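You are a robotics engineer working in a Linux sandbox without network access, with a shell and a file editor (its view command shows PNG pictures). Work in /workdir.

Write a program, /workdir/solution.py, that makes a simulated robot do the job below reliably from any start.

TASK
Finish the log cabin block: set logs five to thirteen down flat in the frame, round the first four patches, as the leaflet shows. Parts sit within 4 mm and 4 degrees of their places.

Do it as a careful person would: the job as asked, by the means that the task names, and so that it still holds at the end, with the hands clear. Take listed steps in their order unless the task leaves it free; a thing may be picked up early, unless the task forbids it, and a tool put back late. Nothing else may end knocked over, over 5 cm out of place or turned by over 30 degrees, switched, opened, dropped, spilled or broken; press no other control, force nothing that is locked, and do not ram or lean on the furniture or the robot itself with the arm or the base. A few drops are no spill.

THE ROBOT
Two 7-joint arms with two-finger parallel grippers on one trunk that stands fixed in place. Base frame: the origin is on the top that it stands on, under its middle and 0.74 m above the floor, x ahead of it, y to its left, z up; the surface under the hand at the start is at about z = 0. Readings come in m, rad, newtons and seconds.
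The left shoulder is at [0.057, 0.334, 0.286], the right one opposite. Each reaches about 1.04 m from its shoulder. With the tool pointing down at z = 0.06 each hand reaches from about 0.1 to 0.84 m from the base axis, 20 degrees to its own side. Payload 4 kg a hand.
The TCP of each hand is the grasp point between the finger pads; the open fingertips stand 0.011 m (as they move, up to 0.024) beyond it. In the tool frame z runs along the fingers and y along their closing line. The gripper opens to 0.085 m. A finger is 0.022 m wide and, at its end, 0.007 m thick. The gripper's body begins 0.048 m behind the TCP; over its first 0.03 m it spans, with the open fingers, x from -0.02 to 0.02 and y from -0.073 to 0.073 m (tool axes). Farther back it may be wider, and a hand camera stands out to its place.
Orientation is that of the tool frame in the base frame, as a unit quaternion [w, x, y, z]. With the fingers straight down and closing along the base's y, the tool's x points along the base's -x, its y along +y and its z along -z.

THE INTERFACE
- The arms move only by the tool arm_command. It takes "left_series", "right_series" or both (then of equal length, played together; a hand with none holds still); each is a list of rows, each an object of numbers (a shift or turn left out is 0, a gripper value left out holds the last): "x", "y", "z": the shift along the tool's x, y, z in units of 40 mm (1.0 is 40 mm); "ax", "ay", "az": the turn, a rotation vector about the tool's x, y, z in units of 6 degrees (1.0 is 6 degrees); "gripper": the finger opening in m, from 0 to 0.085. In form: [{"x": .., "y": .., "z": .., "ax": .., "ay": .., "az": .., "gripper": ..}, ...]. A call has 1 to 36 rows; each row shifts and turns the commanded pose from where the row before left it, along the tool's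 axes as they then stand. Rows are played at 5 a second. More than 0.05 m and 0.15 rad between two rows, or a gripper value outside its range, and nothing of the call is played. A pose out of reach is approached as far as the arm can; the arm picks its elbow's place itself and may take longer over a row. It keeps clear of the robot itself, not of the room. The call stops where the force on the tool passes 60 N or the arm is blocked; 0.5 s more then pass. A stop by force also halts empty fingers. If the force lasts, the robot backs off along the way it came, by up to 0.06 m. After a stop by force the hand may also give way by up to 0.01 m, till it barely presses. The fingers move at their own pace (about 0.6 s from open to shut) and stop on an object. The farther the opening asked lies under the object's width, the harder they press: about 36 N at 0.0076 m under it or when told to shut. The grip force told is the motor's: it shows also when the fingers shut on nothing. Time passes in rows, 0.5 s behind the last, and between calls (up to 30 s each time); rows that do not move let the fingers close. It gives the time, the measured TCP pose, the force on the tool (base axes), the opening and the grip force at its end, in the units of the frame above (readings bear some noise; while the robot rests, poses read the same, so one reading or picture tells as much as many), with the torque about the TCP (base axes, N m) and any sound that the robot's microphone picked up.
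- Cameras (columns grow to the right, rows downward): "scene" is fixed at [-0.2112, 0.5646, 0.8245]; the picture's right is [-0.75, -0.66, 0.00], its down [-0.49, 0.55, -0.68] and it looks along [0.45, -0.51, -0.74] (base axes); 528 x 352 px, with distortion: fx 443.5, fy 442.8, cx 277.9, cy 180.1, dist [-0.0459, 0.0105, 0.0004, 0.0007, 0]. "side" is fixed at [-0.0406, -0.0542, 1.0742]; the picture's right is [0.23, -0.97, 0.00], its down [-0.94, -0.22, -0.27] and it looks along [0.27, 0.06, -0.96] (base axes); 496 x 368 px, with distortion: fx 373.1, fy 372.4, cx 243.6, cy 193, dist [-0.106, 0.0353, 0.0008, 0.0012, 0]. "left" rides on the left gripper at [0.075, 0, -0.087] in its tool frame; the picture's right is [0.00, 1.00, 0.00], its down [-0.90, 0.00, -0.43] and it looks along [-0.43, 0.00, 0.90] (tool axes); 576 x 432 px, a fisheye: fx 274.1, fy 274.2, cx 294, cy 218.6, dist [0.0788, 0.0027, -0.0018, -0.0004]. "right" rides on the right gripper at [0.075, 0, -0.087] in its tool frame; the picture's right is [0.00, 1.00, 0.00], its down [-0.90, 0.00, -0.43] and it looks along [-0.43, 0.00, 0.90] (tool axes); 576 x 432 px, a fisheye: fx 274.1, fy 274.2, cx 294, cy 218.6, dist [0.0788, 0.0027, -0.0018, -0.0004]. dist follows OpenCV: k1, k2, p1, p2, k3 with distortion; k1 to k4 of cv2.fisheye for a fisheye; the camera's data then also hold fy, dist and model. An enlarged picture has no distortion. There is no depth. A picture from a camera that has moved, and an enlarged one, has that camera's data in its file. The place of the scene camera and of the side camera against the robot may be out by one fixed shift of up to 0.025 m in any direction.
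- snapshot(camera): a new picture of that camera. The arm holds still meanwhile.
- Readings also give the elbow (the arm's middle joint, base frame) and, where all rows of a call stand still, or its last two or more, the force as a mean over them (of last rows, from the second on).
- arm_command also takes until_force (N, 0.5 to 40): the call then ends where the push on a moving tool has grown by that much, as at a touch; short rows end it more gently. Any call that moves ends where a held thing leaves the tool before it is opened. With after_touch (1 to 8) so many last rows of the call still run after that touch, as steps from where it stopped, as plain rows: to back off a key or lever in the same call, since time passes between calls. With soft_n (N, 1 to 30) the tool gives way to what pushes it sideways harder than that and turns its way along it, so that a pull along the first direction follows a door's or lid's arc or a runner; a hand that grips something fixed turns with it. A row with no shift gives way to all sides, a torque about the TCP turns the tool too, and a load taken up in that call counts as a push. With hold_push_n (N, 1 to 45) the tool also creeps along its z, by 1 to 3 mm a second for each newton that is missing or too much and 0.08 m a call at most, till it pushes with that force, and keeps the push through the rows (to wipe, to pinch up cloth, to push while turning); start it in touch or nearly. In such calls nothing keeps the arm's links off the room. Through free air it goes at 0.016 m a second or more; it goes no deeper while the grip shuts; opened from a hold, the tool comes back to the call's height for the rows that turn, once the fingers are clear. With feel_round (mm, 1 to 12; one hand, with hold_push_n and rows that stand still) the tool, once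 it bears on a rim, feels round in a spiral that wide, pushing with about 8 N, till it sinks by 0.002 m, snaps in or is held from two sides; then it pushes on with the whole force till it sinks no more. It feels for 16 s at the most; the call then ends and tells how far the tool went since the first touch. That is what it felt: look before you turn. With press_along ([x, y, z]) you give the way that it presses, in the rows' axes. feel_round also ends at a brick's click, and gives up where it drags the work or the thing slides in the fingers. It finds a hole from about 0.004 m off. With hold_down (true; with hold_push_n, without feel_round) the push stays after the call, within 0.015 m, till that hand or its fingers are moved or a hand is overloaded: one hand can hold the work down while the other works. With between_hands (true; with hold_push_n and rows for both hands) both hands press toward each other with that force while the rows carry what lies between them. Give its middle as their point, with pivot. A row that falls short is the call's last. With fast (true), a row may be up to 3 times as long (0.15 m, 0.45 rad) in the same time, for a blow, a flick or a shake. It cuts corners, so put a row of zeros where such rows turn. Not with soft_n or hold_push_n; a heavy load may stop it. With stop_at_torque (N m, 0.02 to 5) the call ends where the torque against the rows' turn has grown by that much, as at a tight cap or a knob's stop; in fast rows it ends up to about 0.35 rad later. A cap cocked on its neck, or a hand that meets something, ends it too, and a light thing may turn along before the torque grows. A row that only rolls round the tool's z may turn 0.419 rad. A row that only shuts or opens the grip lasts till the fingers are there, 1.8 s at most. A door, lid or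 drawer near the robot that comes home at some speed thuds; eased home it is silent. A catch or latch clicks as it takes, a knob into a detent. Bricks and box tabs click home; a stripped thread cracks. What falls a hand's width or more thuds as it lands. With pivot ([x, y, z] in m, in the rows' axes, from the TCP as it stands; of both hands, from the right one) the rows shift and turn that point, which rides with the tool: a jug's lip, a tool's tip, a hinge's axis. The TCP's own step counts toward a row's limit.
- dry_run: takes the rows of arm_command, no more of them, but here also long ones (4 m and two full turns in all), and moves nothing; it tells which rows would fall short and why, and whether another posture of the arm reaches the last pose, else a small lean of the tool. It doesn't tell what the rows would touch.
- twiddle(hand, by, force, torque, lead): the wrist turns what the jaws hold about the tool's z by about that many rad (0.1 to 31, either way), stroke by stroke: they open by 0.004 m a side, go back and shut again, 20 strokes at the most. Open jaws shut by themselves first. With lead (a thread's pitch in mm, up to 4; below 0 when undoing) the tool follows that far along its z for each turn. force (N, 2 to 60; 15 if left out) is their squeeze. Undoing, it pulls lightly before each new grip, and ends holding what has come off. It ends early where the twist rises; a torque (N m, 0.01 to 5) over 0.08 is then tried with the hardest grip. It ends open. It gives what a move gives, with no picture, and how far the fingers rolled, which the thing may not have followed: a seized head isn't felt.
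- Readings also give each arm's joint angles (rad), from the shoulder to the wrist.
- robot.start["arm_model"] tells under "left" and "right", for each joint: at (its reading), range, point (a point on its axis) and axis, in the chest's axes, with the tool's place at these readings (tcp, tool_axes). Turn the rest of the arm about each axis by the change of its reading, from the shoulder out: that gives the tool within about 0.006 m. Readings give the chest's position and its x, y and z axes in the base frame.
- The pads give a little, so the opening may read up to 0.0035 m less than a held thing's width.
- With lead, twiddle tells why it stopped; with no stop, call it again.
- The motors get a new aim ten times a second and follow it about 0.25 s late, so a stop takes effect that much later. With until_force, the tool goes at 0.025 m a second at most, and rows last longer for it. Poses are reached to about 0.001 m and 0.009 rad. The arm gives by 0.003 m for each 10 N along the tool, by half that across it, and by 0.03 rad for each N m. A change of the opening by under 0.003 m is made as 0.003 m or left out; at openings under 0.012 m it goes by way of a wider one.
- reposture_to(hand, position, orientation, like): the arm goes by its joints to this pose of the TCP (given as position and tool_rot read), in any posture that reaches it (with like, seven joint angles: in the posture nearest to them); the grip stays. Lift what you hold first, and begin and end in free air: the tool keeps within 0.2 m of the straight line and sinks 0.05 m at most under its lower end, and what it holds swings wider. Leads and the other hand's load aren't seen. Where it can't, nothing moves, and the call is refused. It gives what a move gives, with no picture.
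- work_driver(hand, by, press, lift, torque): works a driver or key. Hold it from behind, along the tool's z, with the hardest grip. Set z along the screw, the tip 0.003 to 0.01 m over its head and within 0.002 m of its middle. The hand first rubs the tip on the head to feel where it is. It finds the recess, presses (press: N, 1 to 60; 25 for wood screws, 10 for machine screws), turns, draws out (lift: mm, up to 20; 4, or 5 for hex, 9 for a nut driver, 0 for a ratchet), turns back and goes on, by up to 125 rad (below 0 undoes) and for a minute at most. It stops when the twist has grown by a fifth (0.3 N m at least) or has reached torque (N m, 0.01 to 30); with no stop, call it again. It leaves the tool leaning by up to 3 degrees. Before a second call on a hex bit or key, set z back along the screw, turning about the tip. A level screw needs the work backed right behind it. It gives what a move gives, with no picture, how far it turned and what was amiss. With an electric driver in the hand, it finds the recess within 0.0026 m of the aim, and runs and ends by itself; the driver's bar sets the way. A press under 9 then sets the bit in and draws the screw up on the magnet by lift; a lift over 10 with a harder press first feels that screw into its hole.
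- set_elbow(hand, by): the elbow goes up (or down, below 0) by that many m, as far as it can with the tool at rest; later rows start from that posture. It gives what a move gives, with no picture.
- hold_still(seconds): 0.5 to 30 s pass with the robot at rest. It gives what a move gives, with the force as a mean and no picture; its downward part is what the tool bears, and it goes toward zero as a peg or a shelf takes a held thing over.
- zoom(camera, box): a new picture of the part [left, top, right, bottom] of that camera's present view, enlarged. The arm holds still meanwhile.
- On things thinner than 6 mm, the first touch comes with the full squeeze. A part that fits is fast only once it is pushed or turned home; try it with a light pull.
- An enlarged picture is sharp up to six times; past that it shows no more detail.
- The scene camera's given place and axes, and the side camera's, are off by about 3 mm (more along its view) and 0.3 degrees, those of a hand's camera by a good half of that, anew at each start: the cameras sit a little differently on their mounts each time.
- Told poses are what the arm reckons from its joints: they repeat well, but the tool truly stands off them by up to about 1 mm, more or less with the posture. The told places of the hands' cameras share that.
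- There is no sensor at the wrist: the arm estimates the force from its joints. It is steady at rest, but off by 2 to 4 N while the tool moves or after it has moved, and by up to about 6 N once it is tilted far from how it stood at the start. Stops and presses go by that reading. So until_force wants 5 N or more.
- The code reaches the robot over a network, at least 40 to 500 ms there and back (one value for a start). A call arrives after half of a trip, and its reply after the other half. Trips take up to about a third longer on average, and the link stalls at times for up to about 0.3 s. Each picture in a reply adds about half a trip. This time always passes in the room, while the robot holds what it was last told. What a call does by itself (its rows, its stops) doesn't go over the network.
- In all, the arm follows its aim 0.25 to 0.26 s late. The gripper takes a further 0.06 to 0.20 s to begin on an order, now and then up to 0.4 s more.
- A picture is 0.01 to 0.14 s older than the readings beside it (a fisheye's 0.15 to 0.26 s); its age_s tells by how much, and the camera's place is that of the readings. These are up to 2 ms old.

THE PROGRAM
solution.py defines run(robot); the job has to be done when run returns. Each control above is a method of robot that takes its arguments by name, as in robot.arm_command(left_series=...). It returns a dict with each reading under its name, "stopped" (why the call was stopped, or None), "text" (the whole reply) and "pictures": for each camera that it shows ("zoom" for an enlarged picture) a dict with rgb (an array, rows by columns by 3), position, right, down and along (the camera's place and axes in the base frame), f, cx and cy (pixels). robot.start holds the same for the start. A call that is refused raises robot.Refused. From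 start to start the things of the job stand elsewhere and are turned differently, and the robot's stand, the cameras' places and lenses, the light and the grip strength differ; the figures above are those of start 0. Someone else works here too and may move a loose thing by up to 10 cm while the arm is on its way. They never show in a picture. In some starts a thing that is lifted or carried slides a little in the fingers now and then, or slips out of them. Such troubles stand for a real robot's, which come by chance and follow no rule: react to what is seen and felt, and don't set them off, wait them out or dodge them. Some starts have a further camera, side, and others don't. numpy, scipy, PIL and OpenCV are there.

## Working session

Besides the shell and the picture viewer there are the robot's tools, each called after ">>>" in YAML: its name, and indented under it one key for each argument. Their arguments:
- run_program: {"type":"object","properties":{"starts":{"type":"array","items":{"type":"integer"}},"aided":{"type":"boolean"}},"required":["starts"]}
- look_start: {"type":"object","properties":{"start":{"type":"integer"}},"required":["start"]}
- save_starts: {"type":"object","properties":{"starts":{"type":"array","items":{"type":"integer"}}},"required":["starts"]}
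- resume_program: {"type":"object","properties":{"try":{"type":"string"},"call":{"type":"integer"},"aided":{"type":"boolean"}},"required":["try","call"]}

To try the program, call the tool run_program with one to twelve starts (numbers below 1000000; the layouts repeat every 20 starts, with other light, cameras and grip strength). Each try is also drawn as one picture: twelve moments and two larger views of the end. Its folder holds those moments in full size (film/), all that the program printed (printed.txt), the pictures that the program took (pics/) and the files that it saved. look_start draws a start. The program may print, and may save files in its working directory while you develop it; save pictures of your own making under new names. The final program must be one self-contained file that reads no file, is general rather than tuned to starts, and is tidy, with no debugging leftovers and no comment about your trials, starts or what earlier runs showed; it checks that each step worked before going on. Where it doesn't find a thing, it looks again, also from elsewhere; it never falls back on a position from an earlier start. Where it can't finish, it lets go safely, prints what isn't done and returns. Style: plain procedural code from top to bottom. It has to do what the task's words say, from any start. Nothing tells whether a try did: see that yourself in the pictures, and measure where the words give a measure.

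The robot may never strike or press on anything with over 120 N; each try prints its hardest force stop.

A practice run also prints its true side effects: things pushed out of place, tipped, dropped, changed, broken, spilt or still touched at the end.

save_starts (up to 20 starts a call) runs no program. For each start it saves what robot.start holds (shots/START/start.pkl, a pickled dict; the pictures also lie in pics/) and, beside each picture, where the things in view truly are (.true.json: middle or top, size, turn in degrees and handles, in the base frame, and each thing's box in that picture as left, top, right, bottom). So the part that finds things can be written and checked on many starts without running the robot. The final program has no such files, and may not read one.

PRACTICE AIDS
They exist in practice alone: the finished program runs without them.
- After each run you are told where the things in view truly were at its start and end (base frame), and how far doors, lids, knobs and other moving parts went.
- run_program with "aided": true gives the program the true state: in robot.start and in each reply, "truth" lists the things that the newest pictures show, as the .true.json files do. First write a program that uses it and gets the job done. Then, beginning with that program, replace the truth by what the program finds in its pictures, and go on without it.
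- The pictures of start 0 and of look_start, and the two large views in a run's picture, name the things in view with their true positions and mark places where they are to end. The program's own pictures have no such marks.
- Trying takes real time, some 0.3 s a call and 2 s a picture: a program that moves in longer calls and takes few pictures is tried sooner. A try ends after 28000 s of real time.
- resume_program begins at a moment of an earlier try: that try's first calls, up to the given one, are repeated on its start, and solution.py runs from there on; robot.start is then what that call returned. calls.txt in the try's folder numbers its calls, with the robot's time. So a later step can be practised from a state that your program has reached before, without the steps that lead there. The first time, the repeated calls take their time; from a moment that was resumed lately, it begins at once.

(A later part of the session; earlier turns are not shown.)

```bash
cd /workdir && cat src/a_head.py src/b_see.py
```

```text
"""Finish the log cabin block: lay logs five to thirteen in the frame, in order.

Poses are 4 x 4 matrices in the base frame; lengths are in m and angles in rad.
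A log's axes: x along it, z up, origin at its middle. The frame's axes: x toward
places 5, 9 and 13, y toward places 8 and 12, origin on the table under its middle.
"""
import itertools

import cv2
import numpy as np
from numpy.linalg import inv, norm
from scipy.optimize import least_squares
from scipy.spatial.transform import Rotation

# The block. Each log has its colour, its length and the middle of its place.
LOGS = {
    5: ("red", 0.1009, 0.0349, 0.0),
    6: ("pale", 0.1009, 0.0, -0.0667),
    7: ("pale", 0.1326, -0.0667, -0.0159),
    8: ("red", 0.1326, -0.0159, 0.0667),
    9: ("red", 0.1644, 0.0667, 0.0),
    10: ("pale", 0.1644, 0.0, -0.0984),
    11: ("pale", 0.1961, -0.0984, -0.0159),
    12: ("red", 0.1961, -0.0159, 0.0984),
    13: ("red", 0.2279, 0.0984, 0.0),
}
WIDTH, HEIGHT, EDGE_INSET = 0.031, 0.016, 0.0003
FLOOR_Z, RIM_Z, TOP_Z = 0.018, 0.026, 0.034
SEAM, OUTER_LINE, BORDER, RIM_INNER, RIM_OUTER = 0.019, 0.0825, 0.114, 0.1153, 0.1313
TRAY_HALF, TRAY_WALL, TRAY_Z, TRAY_RIM_Z = (0.13, 0.155), 0.006, 0.008, 0.011
LEAFLET_WIDTH, LEAFLET_DEPTH, LEAFLET_HEIGHT = 0.42, 0.193, 0.265

# The robot. The hand is modelled by spheres (x, y, z, radius) in the tool frame.
SIDES = {"left": 1, "right": -1}
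SHOULDERS = {hand: np.array([0.06, 0.33 * side, 0.2858]) for hand, side in SIDES.items()}
UPPER_ARM, FOREARM, WRIST = 0.4207, 0.3144, 0.3095
JOINT_LOW = np.array([-2.9, -2.1, -2.9, 0.35, -2.8, -1.95, -np.pi])
JOINT_HIGH = np.array([2.9, 2.1, 2.9, 2.49, 2.8, 1.95, np.pi])
FINGER_WIDTH = 0.022
HAND_SPHERES = np.array([
    [0, 0.022, 0.012, 0.012], [0, -0.022, 0.012, 0.012],
    [0, 0.035, -0.02, 0.018], [0, -0.035, -0.02, 0.018],
    [0, 0.05, -0.06, 0.022], [0, -0.05, -0.06, 0.022],
    [0.08, 0, -0.09, 0.035], [0.055, 0, -0.16, 0.04],
    [0, 0, -0.1, 0.045], [0, 0, -0.17, 0.046], [0, 0, -0.24, 0.048], [0, 0, -WRIST, 0.055]])
CAMERA_MOUNT = np.array([[0, -0.9014, -0.4329, 0.075], [1, 0, 0, 0], [0, -0.4329, 0.9014, -0.087], [0, 0, 0, 1]])
WIDE_OPEN, SPREAD, SHUT, CARRY_Z = 0.085, 0.06, 0.0, 0.062

# Maps of the table as seen from above.
CELL = 0.003
MAP = np.stack(np.meshgrid(np.arange(-0.1, 0.85, CELL), np.arange(-0.8, 0.7, CELL), indexing="ij"), axis=-1)
CORNERS = np.array(list(itertools.product((-1, 1), repeat=3)))


class Trouble(Exception):
    """A step did not work; the message says what was seen or felt."""


# ---------------------------------------------------------------- geometry

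def shift(x=0.0, y=0.0, z=0.0):
    pose = np.eye(4)
    pose[:3, 3] = x, y, z
    return pose


def turn(x=0.0, y=0.0, z=0.0):
    """The pose that turns by a rotation vector."""
    pose = np.eye(4)
    pose[:3, :3] = cv2.Rodrigues(np.array([x, y, z], float))[0]
    return pose


def moved(pose, step):
    """A pose shifted and turned in its own axes by six numbers."""
    return pose @ shift(*step[:3]) @ turn(*step[3:])


def flat_pose(x, y, z, yaw):
    return shift(x, y, z) @ turn(z=yaw)


def hand_down(x, y, z, yaw):
    """A tool pose with the fingers straight down and the camera on the side of yaw."""
    return flat_pose(x, y, z, yaw) @ turn(x=np.pi)


def at_height(pose, z):
    return shift(z=z - pose[2, 3]) @ pose


def transform(pose, points):
    return np.asarray(points) @ pose[:3, :3].T + pose[:3, 3]


def yaw_of(pose):
    return np.arctan2(pose[1, 0], pose[0, 0])


def levelled(pose):
    return flat_pose(*pose[:3, 3], yaw_of(pose))


def rotation_vector(pose):
    return Rotation.from_matrix(pose[:3, :3]).as_rotvec()


def wrap(angle, period=2 * np.pi):
    return (angle + period / 2) % period - period / 2


def fingertip(opening):
    """How far the fingertips stand beyond the TCP."""
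    return 0.0237 - 0.0127 * (opening / 0.085) ** 3


def half_size(number):
    return np.array([LOGS[number][1], WIDTH, HEIGHT]) / 2


def place_of(frame, number):
    """Where a log belongs; the y axis of its place points away from the centre."""
    _, _, u, v = LOGS[number]
    return frame @ flat_pose(u, v, FLOOR_Z + HEIGHT / 2, -np.pi / 2 * number)


def same_way(log, like):
    """A log's pose, turned end for end and over where that brings its axes nearer to another's."""
    turned = [log @ np.diag([x, y, x * y, 1]) for x in (1, -1) for y in (1, -1)]
    return max(turned, key=lambda pose: np.trace(inv(like) @ pose))


def mismatch(a, b, half):
    """How far a box's corners move at most from one pose to another."""
    return norm(transform(a, CORNERS * half) - transform(b, CORNERS * half), axis=1).max()


def box_distance(points, pose, half):
    """The distance of points from a box, negative inside it."""
    beyond = np.abs(transform(inv(pose), points)) - half
    return norm(np.maximum(beyond, 0), axis=-1) + np.minimum(beyond.max(axis=-1), 0)


def walled_boxes(pose, half_x, half_y, wall, floor_z, rim_z):
    """The floor and the four walls of a frame or tray."""
    boxes = [(pose @ shift(z=floor_z / 2), np.array([half_x, half_y, floor_z / 2]))]
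    for side in (-1, 1):
        boxes += [(pose @ shift(side * (half_x - wall / 2), 0, rim_z / 2), np.array([wall / 2, half_y, rim_z / 2])),
                  (pose @ shift(0, side * (half_y - wall / 2), rim_z / 2), np.array([half_x, wall / 2, rim_z / 2]))]
    return boxes


def known_logs(job, but):
    logs = {**job["logs"], **{number: place_of(job["frame"], number) for number in job["laid"]}}
    return {number: pose for number, pose in logs.items() if number != but}


def cloth_boxes(job, but):
    """The first four patches, as one, and all known logs but one."""
    patches = job["frame"] @ shift(-0.0159, 0, FLOOR_Z + HEIGHT / 2), np.array([0.0346, 0.0505, HEIGHT / 2])
    return [patches] + [(pose, half_size(number)) for number, pose in known_logs(job, but).items()]


def other_boxes(job, number):
    """All that a log may lie on or against, apart from the table."""
    boxes = walled_boxes(job["frame"], RIM_OUTER, RIM_OUTER, RIM_OUTER - RIM_INNER, FLOOR_Z, RIM_Z)
    for tray in job["trays"]:
        boxes += walled_boxes(tray, *TRAY_HALF, TRAY_WALL, TRAY_Z, TRAY_RIM_Z)
    return boxes + cloth_boxes(job, number)


# ---------------------------------------------------------------- pictures

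def ramp(values, low, high):
    return np.clip((values - low) / (high - low), 0, 1)


def blur(image, sigma):
    return cv2.GaussianBlur(image, (0, 0), sigma)


def grow(mask, pixels):
    return cv2.dilate(mask.astype(np.uint8), np.ones((2 * pixels + 1, 2 * pixels + 1), np.uint8)) > 0


def sample(image, pixels):
    """An image's values at a table of pixels, 0 outside it."""
    return cv2.remap(image, pixels.astype(np.float32), None, cv2.INTER_LINEAR)


def project(view, points, camera=None):
    """The pixels at which a fisheye view shows points."""
    x, y, z = np.moveaxis(transform(inv(view["camera"] if camera is None else camera), points), -1, 0)
    radius = np.sqrt(x * x + y * y) + 1e-9
    angle = np.minimum(np.arctan2(radius, z), 1.6)
    scale = angle * np.polyval([*view["dist"][::-1], 1], angle * angle) / radius
    return np.stack([view["f"] * x * scale + view["cx"], view["fy"] * y * scale + view["cy"]], axis=-1)


def box_edges(half, spacing):
    """Short pieces of a box's edges: their middles, their extents and the normals of their two faces."""
    pieces = []
    for axis, sign_a, sign_b in itertools.product(range(3), (-1, 1), (-1, 1)):
        face_a, face_b = sign_a * np.eye(3)[axis - 2], sign_b * np.eye(3)[axis - 1]
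        count = int(2 * half[axis] / spacing) + 1
        extent = np.cross(face_a, face_b) * 2 * half[axis] / count
        pieces += [((face_a + face_b) * half + (index - (count - 1) / 2) * extent, extent, face_a, face_b)
                   for index in range(count)]
    return np.array(pieces).transpose(1, 0, 2)


def pixel_rays(view):
    """The direction in the base frame in which each pixel of a fisheye view looks."""
    rows, columns = np.indices(view["tones"].shape[:2])
    x, y = (columns - view["cx"]) / view["f"], (rows - view["cy"]) / view["fy"]
    radius, angles = np.hypot(x, y) + 1e-9, np.linspace(0, 1.6, 200)
    angle = np.interp(radius, angles * np.polyval([*view["dist"][::-1], 1], angles * angles), angles)
    return np.dstack([x, y, radius / np.tan(angle)]) @ view["camera"][:3, :3].T


def heights_seen(view, boxes):
    """For each pixel, the height at which it first meets one of the boxes; -1 where it meets none."""
    heights, eye = np.full(view["tones"].shape[:2], -1, np.float32), view["camera"][:3, 3]
    for pose, half in boxes:
        grid = np.mgrid[-1:1:9j, -1:1:9j, -1:1:2j].reshape(3, -1).T
        outline = np.maximum(project(view, transform(pose, grid * half)), 2).astype(int)
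        (left, top), (right, bottom) = outline.min(axis=0) - 2, outline.max(axis=0) + 3
        rays = view["rays"][top:bottom, left:right]
        local = np.tensordot(pose[:3, :3], rays, (0, 2)) + 1e-12
        walls = [(side * half - transform(inv(pose), eye))[:, None, None] / local for side in (-1, 1)]
        enter, leave = np.minimum(*walls).max(axis=0), np.maximum(*walls).min(axis=0)
        met = np.where((0 < enter) & (enter < leave), eye[2] + enter * rays[..., 2], -1)
        heights[top:bottom, left:right] = np.maximum(heights[top:bottom, left:right], met)
    return heights


def covered_by(view, boxes):
    return heights_seen(view, boxes) > -1


def unhidden(job, view):
    """The part of a view that is inside the lens's circle and not behind the gripper or an arm."""
    tool, opening = job["aim"][view["hand"]], job["reading"][view["hand"] + "_width"]
    gripper = [(tool @ shift(z=-0.085), np.array([0.02, 0.073, 0.022]))]
    for side in (-1, 1):
        tip = tool @ shift(0, side * opening / 2, fingertip(opening))
        gripper += [(tip @ shift(0, side * 0.0045, -0.019), np.array([0.012, 0.0055, 0.02])),
                    (tip @ shift(0, side * 0.014, -0.075), np.array([0.018, 0.016, 0.024])),
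                    (tip @ shift(0, side * 0.03, -0.078) @ turn(x=side * 0.75), np.array([0.016, 0.014, 0.04]))]
    hidden = covered_by(view, gripper).astype(np.uint8)
    for hand, shoulder in SHOULDERS.items():
        joints = [shoulder * [1, 1, 0], shoulder, job["reading"][hand + "_elbow"], wrist_of(job["aim"][hand])]
        if hand != view["hand"]:
            joints.append(job["aim"][hand][:3, 3])
        points = np.vstack([np.linspace(start, end, 12) for start, end in zip(joints, joints[1:])])
        for point, pixel in zip(transform(inv(view["camera"]), points), project(view, points)):
            if point[2] > 0.08:
                cv2.circle(hidden, tuple(pixel.astype(int).tolist()), int(0.052 * view["f"] / norm(point)), 1, -1)
    rows, columns = np.indices(hidden.shape)
    return (hidden == 0) & (np.hypot(columns - view["cx"], rows - view["cy"]) < 1.13 * view["f"])


def make_view(job, hand, picture):
    """A picture's camera and soft masks of its colours, judged against the green table."""
    told = shift(*picture["position"])
    axes = np.transpose([picture[key] for key in ("right", "down", "along")])
    told[:3, :3] = Rotation.from_matrix(axes).as_matrix()
    red, green, blue = np.log(blur(picture["rgb"].astype(np.float32), 0.8) + 4).transpose(2, 0, 1)
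    tones = np.dstack([red + blue - 2 * green, red - blue, green])
    if hand not in job["table"]:
        job["table"][hand] = np.median(tones[(tones[..., 0] < -0.14) & (green > 4.2)], axis=0)
    view = {key: picture[key] for key in ("f", "fy", "cx", "cy", "dist")}
    view.update(hand=hand, told=told, camera=told @ job["mount"][hand], tones=tones - job["table"][hand])
    purple, warm, light = view["tones"].transpose(2, 0, 1)
    view["rays"] = pixel_rays(view)
    view["seen"] = unhidden(job, view)
    view["red"] = ramp(purple, 0.38, 0.58)
    view["pale"] = (ramp(purple, 0.06, 0.14) * (1 - view["red"])
                    * ramp(warm, -0.22, -0.1) * ramp(warm, 0.27, 0.19) * ramp(light, -0.8, -0.5))
    view["brown"] = ramp(purple, 0.12, 0.24) * (1 - view["red"]) * ramp(warm, 0.14, 0.26)
    view["table"] = ramp(purple, 0.14, 0.06) * ramp(abs(warm), 0.2, 0.1)
    view["tray"] = ramp(warm, -0.15, -0.25)
    return view


def look(job, hand):
    job["reading"] = job["robot"].hold_still(seconds=0.5)
    return make_view(job, hand, job["robot"].snapshot(camera=hand)["pictures"][hand])
```

```bash
cd /workdir && cat src/b_find.py src/b_fit.py
```

```text
# ---------------------------------------------------------------- finding things on the table

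def from_above(views, images, z):
    """A map of the plane at height z, each cell from the nearest view that sees it; 0 where none does."""
    cells = np.dstack([MAP, np.full(MAP.shape[:2], z)])
    merged, nearest = np.zeros(MAP.shape[:2], np.float32), np.full(MAP.shape[:2], np.inf)
    for view, image in zip(views, images):
        pixels = project(view, cells)
        distance = norm(cells - view["camera"][:3, 3], axis=-1)
        better = (sample(view["seen"].astype(np.float32), pixels) > 0.99) & (distance < nearest)
        merged[better], nearest[better] = sample(image, pixels)[better], distance[better]
    return merged


def pattern_scores(layer, rectangles, yaw):
    """For each cell of a map, the weighted means over rectangles (x, y, half x, half y, weight) round it."""
    reach = int(max(np.hypot(abs(x) + half_x, abs(y) + half_y) for x, y, half_x, half_y, _ in rectangles) / CELL) + 1
    along, across = np.tensordot(turn(z=-yaw)[:2, :2], np.mgrid[-reach:reach + 1, -reach:reach + 1] * CELL, 1)
    kernel = 0
    for x, y, half_x, half_y, weight in rectangles:
        inside = ramp((half_x - abs(along - x)) / CELL, -0.5, 0.5) * ramp((half_y - abs(across - y)) / CELL, -0.5, 0.5)
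        kernel = kernel + weight * inside / inside.sum()
    return cv2.filter2D(layer, -1, kernel, borderType=cv2.BORDER_CONSTANT)


def best_match(layer, rectangles, degrees, z=0.0):
    """The best score of a pattern on a map, and its pose."""
    best = -np.inf, None
    for yaw in np.radians(degrees):
        scores = pattern_scores(layer, rectangles, yaw)
        if scores.max() > best[0]:
            best = scores.max(), flat_pose(*MAP[np.unravel_index(scores.argmax(), scores.shape)], z, yaw)
    return best


def find_frame(views, like):
    """How well the best brown ring fits (1 at most), and its rough pose at the quarter turn nearest to like."""
    layer = from_above(views, [2 * view["brown"] - 1 for view in views], RIM_Z)
    ring = []
    for distance, weight in ((0.105, -1 / 16), (0.1233, 1 / 8), (0.145, -1 / 16)):
        for side in (-1, 1):
            ring += [(side * distance, 0, 0.006, 0.1, weight), (0, side * distance, 0.1, 0.006, weight)]
    return best_match(layer, ring, np.degrees(yaw_of(like)) + np.arange(-44, 45, 2))


def find_trays(views):
    """The poses of the trays, from the outlines of their floors."""
    floors = from_above(views, [view["tray"] for view in views], TRAY_Z) > 0.5
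    floors = ~grow(~grow(floors, 9), 9)
    trays = []
    for outline in cv2.findContours(floors.astype(np.uint8), cv2.RETR_EXTERNAL, cv2.CHAIN_APPROX_SIMPLE)[0]:
        corners = cv2.boxPoints(cv2.minAreaRect(outline))[:, ::-1] * CELL + MAP[0, 0]
        short, long = sorted([corners[1] - corners[0], corners[2] - corners[1]], key=norm)
        if norm([norm(short), norm(long)] - 2 * (np.array(TRAY_HALF) - TRAY_WALL)) < 0.04:
            trays.append(flat_pose(*corners.mean(axis=0), 0, np.arctan2(short[1], short[0])))
    return trays


def find_leaflet(views):
    """The middle of the leaflet's lower edge, x toward its back. None if unseen."""
    layer = from_above(views, [1 - 2 * np.maximum(view["table"], view["tray"]) for view in views], 0)
    half = LEAFLET_WIDTH / 2
    edge = [(0.012, 0, 0.012, half, 0.3), (-0.009, 0, 0.009, half, -0.3)]
    for side in (-1, 1):
        edge += [(0.012, side * (half - 0.015), 0.012, 0.015, 0.1), (0.012, side * (half + 0.015), 0.012, 0.015, -0.1)]
    score, leaflet = best_match(layer * (MAP[..., 0] > 0.35), edge, range(-24, 25, 2))
    return leaflet if score > 0.45 else None


def find_walls(views):
    """The x of the back wall and the y of the right wall, where the table ends."""
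    table = MAP[~grow(from_above(views, [view["table"] for view in views], 0) < 0.8, 2)]
    return np.percentile(table[:, 0], 99.9), np.percentile(table[:, 1], 0.1)


def log_evidence(job, view, number):
    """For each pixel, +1 where only a loose log explains its colour, -1 where this log cannot be."""
    colour = LOGS[number][0]
    alike = [(pose, half_size(other)) for other, pose in known_logs(job, number).items() if LOGS[other][0] == colour]
    if colour == "red":
        alike.append((job["frame"] @ shift(-0.0159, 0.0159, TOP_Z), np.array([0.0346, 0.0346, 0.001])))
    else:
        alike.append((job["frame"] @ shift(z=RIM_Z), np.array([RIM_INNER, RIM_INNER, 0.008])))
    slope = np.arctan2(LEAFLET_HEIGHT, LEAFLET_DEPTH)
    alike.append((job["leaflet"] @ turn(y=-slope) @ shift(0.165), np.array([0.165, LEAFLET_WIDTH / 2, 0.003])))
    evidence = 2 * view[colour] - 1
    evidence = np.where(covered_by(view, cloth_boxes(job, number)), np.maximum(evidence, 0), evidence)
    return np.where(grow(covered_by(view, alike), 1), np.minimum(evidence, 0), evidence) * view["seen"]


def find_log(job, views, number):
    """How well the best bar of a log's colour and length fits (1 at most), and its rough pose."""
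    layer = from_above(views, [log_evidence(job, view, number) for view in views], 0.02)
    half = LOGS[number][1] / 2
    bar = [(0, 0, half, 0.009, 0.2)]
    for side in (-1, 1):
        bar += [(side * (half - 0.012), 0, 0.008, 0.009, 0.15), (side * (half + 0.014), 0, 0.008, 0.009, -0.15),
                (0, side * 0.028, half, 0.005, -0.1)]
    return best_match(layer, bar, range(0, 180, 4), z=0.014)


# ---------------------------------------------------------------- measuring the frame

def frame_marks(eye):
    """Points on the frame's lines and edges that show from an eye in its axes, their outward normals and their kinds.

    Kind 0 is a dark line, printed or between two patches; 1 has the brown rim inside it and 2 outside.
    """
    marks = []
    for quarter in range(4):
        side = turn(z=quarter * np.pi / 2)
        eye_out = eye @ side[:3, 0]
        lines = [(OUTER_LINE, -0.076, 0.076, FLOOR_Z, 0),
                 (BORDER, -0.1, 0.1, FLOOR_Z, 2) if eye_out < RIM_INNER else (RIM_INNER, -0.1, 0.1, RIM_Z, 2)]
        if eye_out < RIM_OUTER:
            lines.append((RIM_OUTER, -0.12, 0.12, RIM_Z, 1))
        if quarter in (1, 2):
            lines.append((SEAM, 0.023, 0.047, TOP_Z - 0.001, 0))
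        marks += [(transform(side, [distance, along, z]), side[:3, 0], kind)
                  for distance, first, last, z, kind in lines for along in np.linspace(first, last, 25)]
    return map(np.array, zip(*marks))


def match_marks(view, camera, frame, boxes, reach):
    """The marks that a view shows within reach pixels of where they are due, with their pixels and normals."""
    eye = transform(inv(frame), camera[:3, 3])
    points, outward, kinds = frame_marks(eye)
    pixels = project(view, transform(frame, points), camera)
    along = project(view, transform(frame, points + 0.001 * np.cross(outward, [0, 0, 1])), camera) - pixels
    normals = along[:, ::-1] * [1, -1] / norm(along, axis=1, keepdims=True)
    offsets = np.arange(-reach - 3, reach + 3.1, 0.25)
    profiles = sample(view["tones"], pixels[:, None] + normals[:, None] * offsets[:, None])
    light, brownness = profiles[..., 2], profiles[..., 0] + profiles[..., 1]
    ridge = np.minimum(light[:, :-24], light[:, 24:]) - light[:, 12:-12]
    steps = [(values[:, 8:-16] - values[:, 16:-8]) / 3 for values in (brownness, np.exp(light))]
    response = np.choose(kinds[:, None], [ridge, *steps])
    peak = response.argmax(axis=1)
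    found = pixels + normals * offsets[12 + peak, None]
    due = sample(view["seen"].astype(np.float32), pixels[None])[0] > 0.99
    sight = transform(frame, points[:, None] + (eye - points)[:, None] * np.linspace(0.03, 0.5, 30)[:, None])
    for box in boxes:
        due &= box_distance(sight, *box).min(axis=1) > 0.002
    good = due & (response.max(axis=1) > 0.05) & (peak > 0) & (peak < response.shape[1] - 1)
    return points[good], found[good], normals[good], points[due]


def fit_frame(views, frame, boxes, mount_spread=1e-6):
    """Fits the frame's marks in views from one hand, and the camera's mount too if it is given room.

    Gives the frame, the change to the mount and the share of marks that agree (the lesser of x and y).
    """
    spread = np.r_[0.02, 0.02, 0.0005, 0.002, 0.002, 0.1, np.full(3, mount_spread), np.full(3, 1.7 * mount_spread)]
    unknowns = np.zeros(12)

    def poses(values):
        return moved(frame, (values * spread)[:6]), moved(np.eye(4), (values * spread)[6:])

    def misses(values):
        pose, mount = poses(values)
        gaps = [np.sum((project(view, transform(pose, points), view["camera"] @ mount) - found) * normals, axis=1)
                for view, (points, found, normals, _) in zip(views, matches) if len(points)]
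        gaps = np.concatenate([[], *gaps])
        return np.r_[gaps / (1 + (8 * gaps / reach) ** 2) ** 0.4, 2 * values]

    for reach in (14, 7, 3, 2):
        pose, mount = poses(unknowns)
        matches = [match_marks(view, view["camera"] @ mount, pose, boxes, reach) for view in views]
        fit = least_squares(misses, unknowns, max_nfev=20)
        unknowns = fit.x
    agree = np.vstack([match[0] for match in matches])[abs(fit.fun[:-12]) < 0.32]
    due = np.vstack([match[3] for match in matches])
    counts = [np.bincount(abs(points[:, :2]).argmax(axis=1), minlength=2) for points in (agree, due)]
    return *poses(unknowns), min(counts[0] / np.maximum(counts[1], 12))


def with_pink_patch_toward_y(view, frame, mount):
    """The frame at the quarter turn at which the patch with the pink leaves lies toward its y."""
    patch = [[x, y, TOP_Z] for x in np.linspace(-0.047, 0.015, 32) for y in np.linspace(0.025, 0.047, 12)]

    def pattern(pose):
        return sample(view["tones"], project(view, transform(pose, [patch]), view["camera"] @ mount))[..., 0].std()

    return max((frame @ turn(z=quarter * np.pi / 2) for quarter in range(4)), key=pattern)


# ---------------------------------------------------------------- measuring a log

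def log_edges(number):
    """A log's edges as they show, a little inside its box since they are rounded."""
    return box_edges(half_size(number) - EDGE_INSET, 0.005)


def outline_fields(job, view, number):
    """Three images that score a log's outline in a view.

    The flow of the first out of an outline is the sum of the colour evidence inside it. The second
    holds the direction and strength of edges, the third the height below which an edge is hidden.
    """
    shape = 640, 768
    spectrum = np.fft.rfft2(log_evidence(job, view, number), shape)
    waves = np.meshgrid(2 * np.pi * np.fft.rfftfreq(shape[1]), 2 * np.pi * np.fft.fftfreq(shape[0]))
    squared = np.maximum(waves[0] ** 2 + waves[1] ** 2, 1e-12)
    flow = [np.fft.irfft2(-1j * wave * spectrum / squared) + spectrum[0, 0].real * place / (2 * place.size)
            for wave, place in zip(waves, np.indices(shape)[::-1])]
    across, down = (cv2.Sobel(view["tones"] * np.float32([0.7, 0.7, 1]), -1, *order) / 8 for order in ((1, 0), (0, 1)))
    tensor = np.dstack([(a * b).sum(axis=-1) for a, b in ((across, across), (across, down), (down, down))])
    strength = blur(tensor[..., 0] + tensor[..., 2], 3) + 0.012 ** 2
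    hidden_below = np.where(view["seen"], np.maximum(heights_seen(view, other_boxes(job, number)), 0), 1)
    return np.dstack(flow).astype(np.float32), tensor / strength[..., None], hidden_below.astype(np.float32)


def outline_terms(view, fields, edges, poses):
    """For each pose of a log: the colour evidence inside its outline, its edges' support, and their shown length."""
    middles, extents, faces_a, faces_b = edges
    axes, origins = poses[:, :3, :3], poses[:, None, :3, 3]
    to_eye = (view["camera"][:3, 3] - origins) @ axes - middles
    facing_a, facing_b = (np.sum(to_eye * faces, axis=-1) / norm(to_eye, axis=-1) for faces in (faces_a, faces_b))
    ends = [(middles + side * extents) @ axes.swapaxes(1, 2) + origins for side in (-0.5, 0.5)]
    start, end = (project(view, points) for points in ends)
    pixels, normal_x, normal_y = (start + end) / 2, (end - start)[..., 1], (start - end)[..., 0]
    flow = sample(fields[0], np.clip(pixels, 0, [767, 639]))
    inside = (flow[..., 0] * normal_x + flow[..., 1] * normal_y) * (1.0 * (facing_b > 0) - (facing_a > 0))
    xx, xy, yy = sample(fields[1], pixels).transpose(2, 0, 1)
    support = np.sqrt(np.maximum(xx * normal_x ** 2 + 2 * xy * normal_x * normal_y + yy * normal_y ** 2, 0))
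    shown = ramp(np.maximum(facing_a, facing_b), 0.05, 0.3)
    shown *= ramp(ends[0][..., 2] - 1 + sample(1 - fields[2], pixels), -0.005, -0.002)
    length = np.hypot(normal_x, normal_y)
    return inside.sum(axis=1), np.sum(shown * (support - 0.7 * length), axis=1), np.sum(shown * length, axis=1)


def outline_scores(view, fields, edges, poses):
    colour, support, _ = outline_terms(view, fields, edges, poses)
    return colour + 3 * support


def height_map(boxes, centre):
    """The tops of boxes round a point, at a pixel a millimetre."""
    heights = np.zeros((500, 500), np.float32)
    for pose, half in sorted(boxes, key=lambda box: box[0][2, 3] + box[1][2]):
        corners = transform(pose, CORNERS * (half - [0.0015, 0.0015, 0]))
        outline = (corners[:, :2] - centre) * 1000 + 250
        cv2.fillConvexPoly(heights, cv2.convexHull(outline.round().astype(np.int32)), corners[:, 2].max())
    return heights


def settle(number, poses, heights, centre):
    """How far each pose of a log must rise to touch a height map, and the gap that it would then tip into."""
    grid = np.mgrid[-1:1:15j, -1:1:13j, -1:1:5j].reshape(3, -1).T
    skin = grid[abs(grid[:, 1:]).max(axis=1) == 1] * (half_size(number) - EDGE_INSET)
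    offsets = (skin @ poses[:, :3, :3].swapaxes(1, 2)).astype(np.float32)
    under = sample(heights, (offsets[..., :2] + (poses[:, None, :2, 3] - centre)) * 1000 + 250)
    gaps = offsets[..., 2] - under
    yaws = np.arctan2(poses[:, 1, 0], poses[:, 0, 0])[:, None].astype(np.float32)
    along = (offsets[..., 0] * np.cos(yaws) + offsets[..., 1] * np.sin(yaws)) / (LOGS[number][1] / WIDTH)
    across = offsets[..., 1] * np.cos(yaws) - offsets[..., 0] * np.sin(yaws)
    halves = [np.min(gaps + (side * lever < 0), axis=1)
              for lever in (along, across, along + across, along - across) for side in (-1, 1)]
    lowest = gaps.min(axis=1)
    return EDGE_INSET - lowest - poses[:, 2, 3], np.max(halves, axis=0) - lowest


def fit_log(views, fields, number, guess, spread, supports=None):
    """The best score of a log's pose near a guess, and that pose.

    Spread holds how far it may be off: along, across, up, and in roll, pitch and yaw.
    With supports, a list of boxes, the log rests on them or on the table.
    """
    edges, level = log_edges(number), levelled(guess)
    heights = height_map(supports or [], guess[:2, 3])
    random = np.random.default_rng(0)

    def tried(steps):
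        poses = np.tile(np.eye(4), (len(steps), 1, 1))
        poses[:, :3, 3] = (steps * spread)[:, :3]
        poses[:, :3, :3] = Rotation.from_euler("xyz", (steps * spread)[:, 3:]).as_matrix()
        poses, cost = level @ poses @ inv(level) @ guess, 10 * np.sum(steps ** 2, axis=1)
        if supports:
            rise, gap = settle(number, poses, heights, guess[:2, 3])
            poses[:, 2, 3] += rise + abs(steps[:, 2]) * spread[2]
            cost += 5e5 * np.clip(gap - 0.001, 0, 0.004)
        return sum(outline_scores(view, field, edges, poses) for view, field in zip(views, fields)) - cost, poses

    count = 300 + int(1.2e7 * spread[0] * spread[1])
    steps = random.normal(size=(count, 6)) * random.uniform(0.2, 1.2, (count, 1))
    scores = np.concatenate([tried(part)[0] for part in np.array_split(steps, count // 500 + 1)])
    for size in np.geomspace(0.3, 0.003, 18):
        best = np.argsort(-scores)[:20]
        a, b, c = steps[random.choice(best, (3, 120))]
        new = a + 0.7 * (b - c) + size * random.normal(size=a.shape) * random.uniform(size=a.shape) ** 2
        steps, scores = np.vstack([steps[best], new]), np.r_[scores[best], tried(new)[0]]
    return scores.max(), tried(steps[[scores.argmax()]])[1][0]


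def log_is_there(job, views, number, pose):
    """Whether the views bear a log's pose out, by its colour inside and the support of its edges."""
    core = pose, half_size(number) - [0.002, 0.002, HEIGHT / 2 - 0.001]
    colours = [view[LOGS[number][0]][covered_by(view, [core]) & view["seen"]] for view in views]
    _, support, length = np.sum([outline_terms(view, outline_fields(job, view, number), log_edges(number), pose[None])
                                 for view in views], axis=0)[:, 0]
    return np.concatenate([[0], *colours]).mean() > 0.75 and support > 0.12 * max(length, 100)


def views_agree(views, number, pose):
    """How well two views agree on the pattern of a log's upper face if it lies at a pose (1 at most)."""
    up, half = abs(pose[2, :3]).argmax(), half_size(number)
    face = np.insert(np.mgrid[-0.95:0.95:120j, -0.75:0.75:16j].transpose(1, 2, 0), up, np.sign(pose[2, up]), axis=-1)
    patterns, clear = [], True
    for view in views:
        pixels = project(view, transform(pose, face * half))
        patch = sample(view["tones"], pixels)
        patch -= blur(patch, 2.5)
        patterns.append(patch - cv2.blur(patch, (1, 31)))
        clear &= sample(grow(~view["seen"], 6).astype(np.float32), pixels) == 0
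    first, second = (np.array_split(pattern[clear], 5) for pattern in (patterns[0], patterns[-1]))
    return np.median([np.sum(a * b) / (norm(a) * norm(b) + 1e-6) for a, b in zip(first, second)])


def flat_fit(job, views, number, guess, supports=None):
    """The pose of a log that lies flat near a guess."""
    fields = [outline_fields(job, view, number) for view in views]
    return fit_log(views, fields, number, guess, np.array([0.005, 0.005, 0, 0, 0, 0.07]), supports)[1]


def resting_pose(job, views, number, guess, reach):
    """The pose of a log that lies within about reach of a guess: flat, on its side or leaning."""
    fields = [outline_fields(job, view, number) for view in views]
    level, supports = levelled(guess), other_boxes(job, number)
    flat = np.array([reach, reach, 0, 0, 0, 12 * reach])
    leaning = flat + [0, 0, 0.001, 0.2, 0.07, 0]
    fits = []
    for roll, spread, doubt in ((0, flat, 0), (np.pi / 2, flat, 100),
                                (0, leaning, 700), (-0.65, leaning, 700), (0.65, leaning, 700)):
        score, pose = fit_log(views, fields, number, level @ turn(x=roll), spread, supports)
        fits.append((score - doubt + 3000 * ramp(views_agree(views, number, pose), 0.3, 1), pose))
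    return same_way(max(fits, key=lambda fit: fit[0])[1], level)
```

```bash
cd /workdir && cat src/c_plan.py src/d_move.py
```

```text
# ---------------------------------------------------------------- reach and clearance

def wrist_of(tool):
    return transform(tool, [0, 0, -WRIST])


def wrist_twist(hand, tool):
    """How far the camera's side is turned from pointing away from the shoulder."""
    x, y, _ = wrist_of(tool) - SHOULDERS[hand]
    return wrap(yaw_of(tool) - np.arctan2(y, x))


def joints_for(hand, tool, near=np.zeros(7)):
    """The elbow-up joint angles for a tool pose that lie nearest to near, or None."""
    side = SIDES[hand]
    wrist = wrist_of(tool) - SHOULDERS[hand]
    span = norm(wrist)
    bend = (span ** 2 - UPPER_ARM ** 2 - FOREARM ** 2) / (2 * UPPER_ARM * FOREARM)
    if abs(bend) >= 1:
        return None
    elbow = np.arccos(bend)
    bearing = np.arctan2(wrist[1], wrist[0])
    lean = np.arccos(wrist[2] / span) - np.arctan2(FOREARM * np.sin(elbow), UPPER_ARM + FOREARM * bend)
    rest = turn(y=-lean - elbow) @ turn(z=-bearing) @ tool @ turn(z=np.pi)
    roll, tilt = np.arctan2(rest[1, 2], rest[0, 2]), np.arccos(np.clip(rest[2, 2], -1, 1))
    spin = yaw_of(turn(y=-tilt) @ turn(z=-roll) @ rest)
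    options = [near + wrap(np.array([-side * bearing, lean, 0, elbow, side * a, b, side * c]) - near)
               for a, b, c in ((roll, tilt, spin), (roll + np.pi, -tilt, spin + np.pi))]
    joints = min(options, key=lambda option: abs(option[4] - near[4]))
    return joints if np.all((joints > JOINT_LOW) & (joints < JOINT_HIGH)) else None


def link_spheres(hand, tool, elbow):
    """Spheres that stand for the hand and the forearm."""
    forearm = np.linspace(wrist_of(tool), elbow, 5)[1:]
    return (np.vstack([transform(tool, HAND_SPHERES[:, :3]), forearm]),
            np.r_[HAND_SPHERES[:, 3], np.full(len(forearm), 0.05)])


def room_distance(job, points):
    """The distance of points from the leaflet, the walls, the trunk and the arms' feet."""
    x, y, z = points.T
    depth, across, _ = transform(inv(job["leaflet"]), points).T
    over_face = (z * LEAFLET_DEPTH - depth * LEAFLET_HEIGHT) / np.hypot(LEAFLET_DEPTH, LEAFLET_HEIGHT)
    over = np.maximum(over_face, z - LEAFLET_HEIGHT)
    beside = np.abs(across) - LEAFLET_WIDTH / 2
    leaflet = np.hypot(np.maximum(over, 0), np.maximum(beside, 0)) + np.minimum(np.maximum(over, beside), 0)
    back, right = job["walls"]
    pole = np.hypot(x + 0.24 * (z - 0.11), y) - 0.02
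    bracket = box_distance(points, shift(-0.015, 0, 0.104), [0.094, 0.023, 0.012])
    posts = [np.hypot(np.hypot(x - top[0], y - top[1]), np.maximum(z - top[2], 0)) - 0.05
             for top in ([0, 0, 0.06], *SHOULDERS.values())]
    return np.min([leaflet, back - x, y - right, pole, bracket, *posts], axis=0)


def clearance(job, hand, tool, joints):
    """How far the hand and forearm stay from the room and from the other arm."""
    bearing, lean = -SIDES[hand] * joints[0], joints[1]
    elbow = SHOULDERS[hand] + transform(turn(z=bearing) @ turn(y=lean), [0, 0, UPPER_ARM])
    points, radii = link_spheres(hand, tool, elbow)
    other = other_hand(hand)
    other_elbow = np.array(job["reading"][other + "_elbow"])
    other_points, other_radii = link_spheres(other, job["aim"][other], other_elbow)
    other_points = np.vstack([other_points, np.linspace(SHOULDERS[other], other_elbow, 7)])
    other_radii = np.r_[other_radii, np.full(7, 0.055)]
    to_other = (norm(points[:, None] - other_points, axis=-1) - other_radii).min(axis=1) - 0.015
    return np.min(np.minimum(room_distance(job, points), to_other) - radii)


def path_clearance(job, hand, path):
    """The least clearance along a path of tool poses; -1 where the arm cannot follow it.

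    A wrist that is nearly wound up counts as little clearance too.
    """
    least, joints = 1.0, np.zeros(7)
    for tool in path:
        joints = joints_for(hand, tool, joints)
        if joints is None:
            return -1.0
        least = min(least, clearance(job, hand, tool, joints), 0.05 * (3.25 - abs(joints[6])))
    return least


def sweep(hand, start, end, bulge=0.0, lead=0.0, rise=0.0):
    """A path on which the wrist swings round the shoulder.

    It bulges outward and rises by so much; with lead it swings early, or late if below 0.
    """
    ends = []
    for tool in (start, end):
        x, y, z = wrist_of(tool) - SHOULDERS[hand]
        bearing = np.arctan2(y, x)
        ends.append(np.array([np.hypot(x, y), bearing, z, bearing + wrist_twist(hand, tool)]))
    change = ends[1] - ends[0]
    detour = np.array([bulge, lead * change[1], rise, lead * change[3]])
    tilt = rotation_vector(inv(start) @ turn(z=-change[3]) @ end)
    path = []
    for part in np.linspace(0, 1, 13):
        radius, bearing, z, yaw = ends[0] + part * change + 4 * part * (1 - part) * detour
        tool = turn(z=yaw - ends[0][3]) @ start @ turn(*(part * tilt))
        tool[:3, 3] = SHOULDERS[hand] + [radius * np.cos(bearing), radius * np.sin(bearing), z] + WRIST * tool[:3, 2]
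        path.append(tool)
    return path


def carry_path(job, hand, number, grip, start, end):
    """The clearest low way for a held log from one tool pose to another, and its clearance."""
    outline = np.array(list(itertools.product(np.linspace(-1, 1, 5), (-1, 1), (-1, 1)))) * half_size(number)

    def room_on(path):
        swept = np.vstack([transform(tool @ inv(grip), outline) for tool in path])
        return min(path_clearance(job, hand, path), room_distance(job, swept).min())

    enough = min(0.03, room_on([start]), room_on([end])) - 0.003
    best = None, -1.0
    for rise, lead, bulge in itertools.product((0, 0.06), (0, -0.25, 0.25), (0, -0.06, 0.06, -0.12)):
        if best[1] >= enough:
            break
        path = sweep(hand, start, end, bulge, lead, rise)
        room = room_on(path) - 0.2 * rise
        if room > best[1]:
            best = path, room
    return best


# ---------------------------------------------------------------- choosing a grip

def finger_points(tool, opening):
    """Points on the ends of the fingers, which grow thicker behind their tips."""
    return transform(tool, [[x, side * (opening / 2 + out), fingertip(opening) - back]
                            for x in np.linspace(-FINGER_WIDTH / 2, FINGER_WIDTH / 2, 7) for side in (-1, 1)
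                            for back in (0, 0.005, 0.012) for out in ((0, 0.007, 0.013) if back else (0, 0.007))])


def finger_room(job, number, tool, opening):
    """How far the open fingertips stay from the table and from all things but one log."""
    points = finger_points(tool, opening)
    return min(points[:, 2].min(), *(box_distance(points, *box).min() for box in other_boxes(job, number)))


def grip_choices(number):
    """All grips across a log with its near end in the camera's view, the soundest first.

    A grip is the tool's pose in the log's axes. A deep one holds best; pitch about the
    closing line brings logs near an arm's foot into reach.
    """
    half, choices = half_size(number)[0], []
    for offset, degrees, depth in itertools.product(np.arange(-0.08, 0.081, 0.01), range(-30, 41, 5), (0.0125, 0.0065)):
        pitch = np.radians(degrees)
        tips = HEIGHT / 2 - depth + FINGER_WIDTH / 2 * abs(np.sin(pitch))
        grip = hand_down(offset, 0, tips, 0) @ turn(y=pitch) @ shift(z=-fingertip(WIDTH))
        near_end = transform(inv(grip @ CAMERA_MOUNT), [half, 0, HEIGHT / 2])
        if abs(offset) < 0.7 * half and -near_end[1] < 0.86 * near_end[2] and (depth > 0.01 or abs(degrees) <= 15):
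            cost = (offset / 0.025) ** 2 + abs(offset) / 0.03 + (degrees / 18) ** 2 + abs(degrees) / 15
            cost += max(-degrees, 0) / 15 + 6 * (depth < 0.01)
            choices += [(cost, turn(z=facing) @ grip) for facing in (0, np.pi)]
    return sorted(choices, key=lambda choice: choice[0])


def carried(log):
    return at_height(levelled(log), CARRY_Z)


def plan_transfer(job, number, goal):
    """The best hand, grip and opening to take a log to a goal, or None if no hand can get there.

    Its "fingers" is the room that they have beside the log; with none, the log has to be freed first.
    """
    log = job["logs"][number]
    best, best_cost = None, np.inf
    for grip_cost, grip in grip_choices(number):
        if grip_cost >= best_cost:
            break
        take, lifted = log @ grip, carried(log) @ grip
        fingers, opening = max((min(finger_room(job, number, take, WIDTH + gap), 0.003) - loss, WIDTH + gap)
                               for gap, loss in ((0.012, 0), (0.006, 0.001)))
        grip_cost += 1500 * (0.003 - fingers) if fingers > 0 else 30
        for hand in SIDES:
            barred = any(hand == used and norm(take - tool) < 0.012 for used, tool in job["barred"])
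            if barred or grip_cost >= best_cost:
                continue
            take_room = path_clearance(job, hand, [take, lifted, shift(z=0.09) @ take])
            for end_for_end in (np.eye(4), turn(z=np.pi)) if take_room > 0.004 else ():
                put, over = (pose @ end_for_end @ grip for pose in (goal, carried(goal)))
                room = min(take_room, path_clearance(job, hand, [put, shift(z=0.04) @ over]))
                reach = max(norm(wrist_of(tool) - SHOULDERS[hand]) for tool in (take, over))
                twist = abs(wrist_twist(hand, over) - wrist_twist(hand, take))
                cost = grip_cost + 12 * max(reach - 0.55, 0) + 0.2 * twist ** 2
                if room < 0.004 or cost >= best_cost:
                    continue
                room = min(room, carry_path(job, hand, number, grip, lifted, over)[1])
                cost += 150 * max(0.025 - room, 0)
                if room >= 0.004 and cost < best_cost:
                    best_cost = cost
                    best = dict(hand=hand, grip=grip, opening=opening, fingers=fingers, end_for_end=end_for_end)
    return best


# ---------------------------------------------------------------- moving

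def other_hand(hand):
    return "left" if hand == "right" else "right"


def measured_tool(job, hand):
    w, x, y, z = job["reading"][hand + "_tool_rot"]
    pose = shift(*job["reading"][hand + "_position"])
    pose[:3, :3] = Rotation.from_quat([x, y, z, w]).as_matrix()
    return pose


def rows_through(start, path, step):
    """The rows that take the tool through a path in straight pieces."""
    rows, pose = [], start
    for goal in path:
        travel, rotation = goal[:3, 3] - pose[:3, 3], rotation_vector(inv(pose) @ goal)
        count = int(max(norm(travel) / step, norm(rotation) / 0.12)) + 1
        for _ in range(count):
            numbers = np.r_[pose[:3, :3].T @ travel / 0.04, rotation / np.radians(6)] / count
            rows.append(dict(zip(("x", "y", "z", "ax", "ay", "az"), numbers.tolist())))
            pose = shift(*travel / count) @ pose @ turn(*rotation / count)
    return rows


def move(job, hand, path, step=0.025, **options):
    """Moves the tool through a path; tells whether it arrived."""
    rows = rows_through(job["aim"][hand], path, step)
    for first in range(0, len(rows), 36):
        job["reading"] = job["robot"].arm_command(**{hand + "_series": rows[first:first + 36]}, **options)
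        if job["reading"]["stopped"] or "out of reach" in job["reading"]["text"]:
            break
    tool = measured_tool(job, hand)
    miss = np.inf if job["reading"]["stopped"] else norm(tool[:3, 3] - path[-1][:3, 3])
    job["aim"][hand] = path[-1] if miss < 0.0015 else tool
    return miss < 0.004


def set_opening(job, hand, opening):
    job["reading"] = job["robot"].arm_command(**{hand + "_series": [{"gripper": opening}]})


def holds(job, hand):
    return abs(job["reading"][hand + "_width"] - WIDTH) < 0.004 and job["reading"][hand + "_grasp_force"] > 8


def reposture(job, hand, tool, may_split=True):
    """Goes by the joints into the elbow-up posture at a tool pose; tells whether it arrived."""
    x, y, z, w = Rotation.from_matrix(tool[:3, :3]).as_quat()
    like = np.clip(joints_for(hand, tool), -3.04, 3.04)
    try:
        job["reading"] = job["robot"].reposture_to(
            hand=hand, position=tool[:3, 3].tolist(), orientation=[w, x, y, z], like=like.tolist())
    except job["robot"].Refused:
        halfway = at_height(sweep(hand, job["aim"][hand], tool)[6], 0.34)
        return (may_split and path_clearance(job, hand, [halfway]) > 0
                and reposture(job, hand, halfway, False) and reposture(job, hand, tool, False))
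    arrived = not job["reading"]["stopped"] and norm(measured_tool(job, hand)[:3, 3] - tool[:3, 3]) < 0.004
    job["aim"][hand] = tool if arrived else measured_tool(job, hand)
    return arrived


def poses_above(job, hand, tool):
    """The clear poses straight above a tool pose, the highest first."""
    column = [at_height(tool, z) for z in (0.3, 0.25, 0.2, 0.16, 0.13) if z > tool[2, 3]] + [tool]
    return [pose for index, pose in enumerate(column) if path_clearance(job, hand, column[index:]) > 0]


def rise(job, hand):
    """Lifts the hand straight up out of the things on the table."""
    tool = job["aim"][hand]
    if tool[2, 3] < 0.24 and job["leaflet"] is not None:
        goal = [*poses_above(job, hand, tool), at_height(tool, max(tool[2, 3], 0.15))][0]
        move(job, hand, [goal], step=0.035)


def park(job, hand):
    """Takes the hand high over its own half of the table, from where its camera sees all of it."""
    side = SIDES[hand]
    tool = hand_down(0.34, 0.3 * side, 0.5, side * np.pi / 2)
    if norm(job["aim"][hand] - tool) > 0.01:
        rise(job, hand)
        if not reposture(job, hand, tool):
            raise Trouble(f"the {hand} hand did not get back up")
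        set_opening(job, hand, WIDE_OPEN)


def go_to(job, hand, tool):
    """Brings the empty hand to a tool pose above the things on the table; tells whether it arrived."""
    park(job, other_hand(hand))
    start = job["aim"][hand]
    near = norm(start[:3, 3] - tool[:3, 3]) < 0.12 and norm(rotation_vector(inv(start) @ tool)) < 0.6
    if near and path_clearance(job, hand, sweep(hand, start, tool)) > 0:
        return move(job, hand, [at_height(start, max(start[2, 3], tool[2, 3])), tool])
    rise(job, hand)
    for above in poses_above(job, hand, tool):
        if reposture(job, hand, above):
            return above is tool or move(job, hand, [tool], step=0.035)
    return False
```

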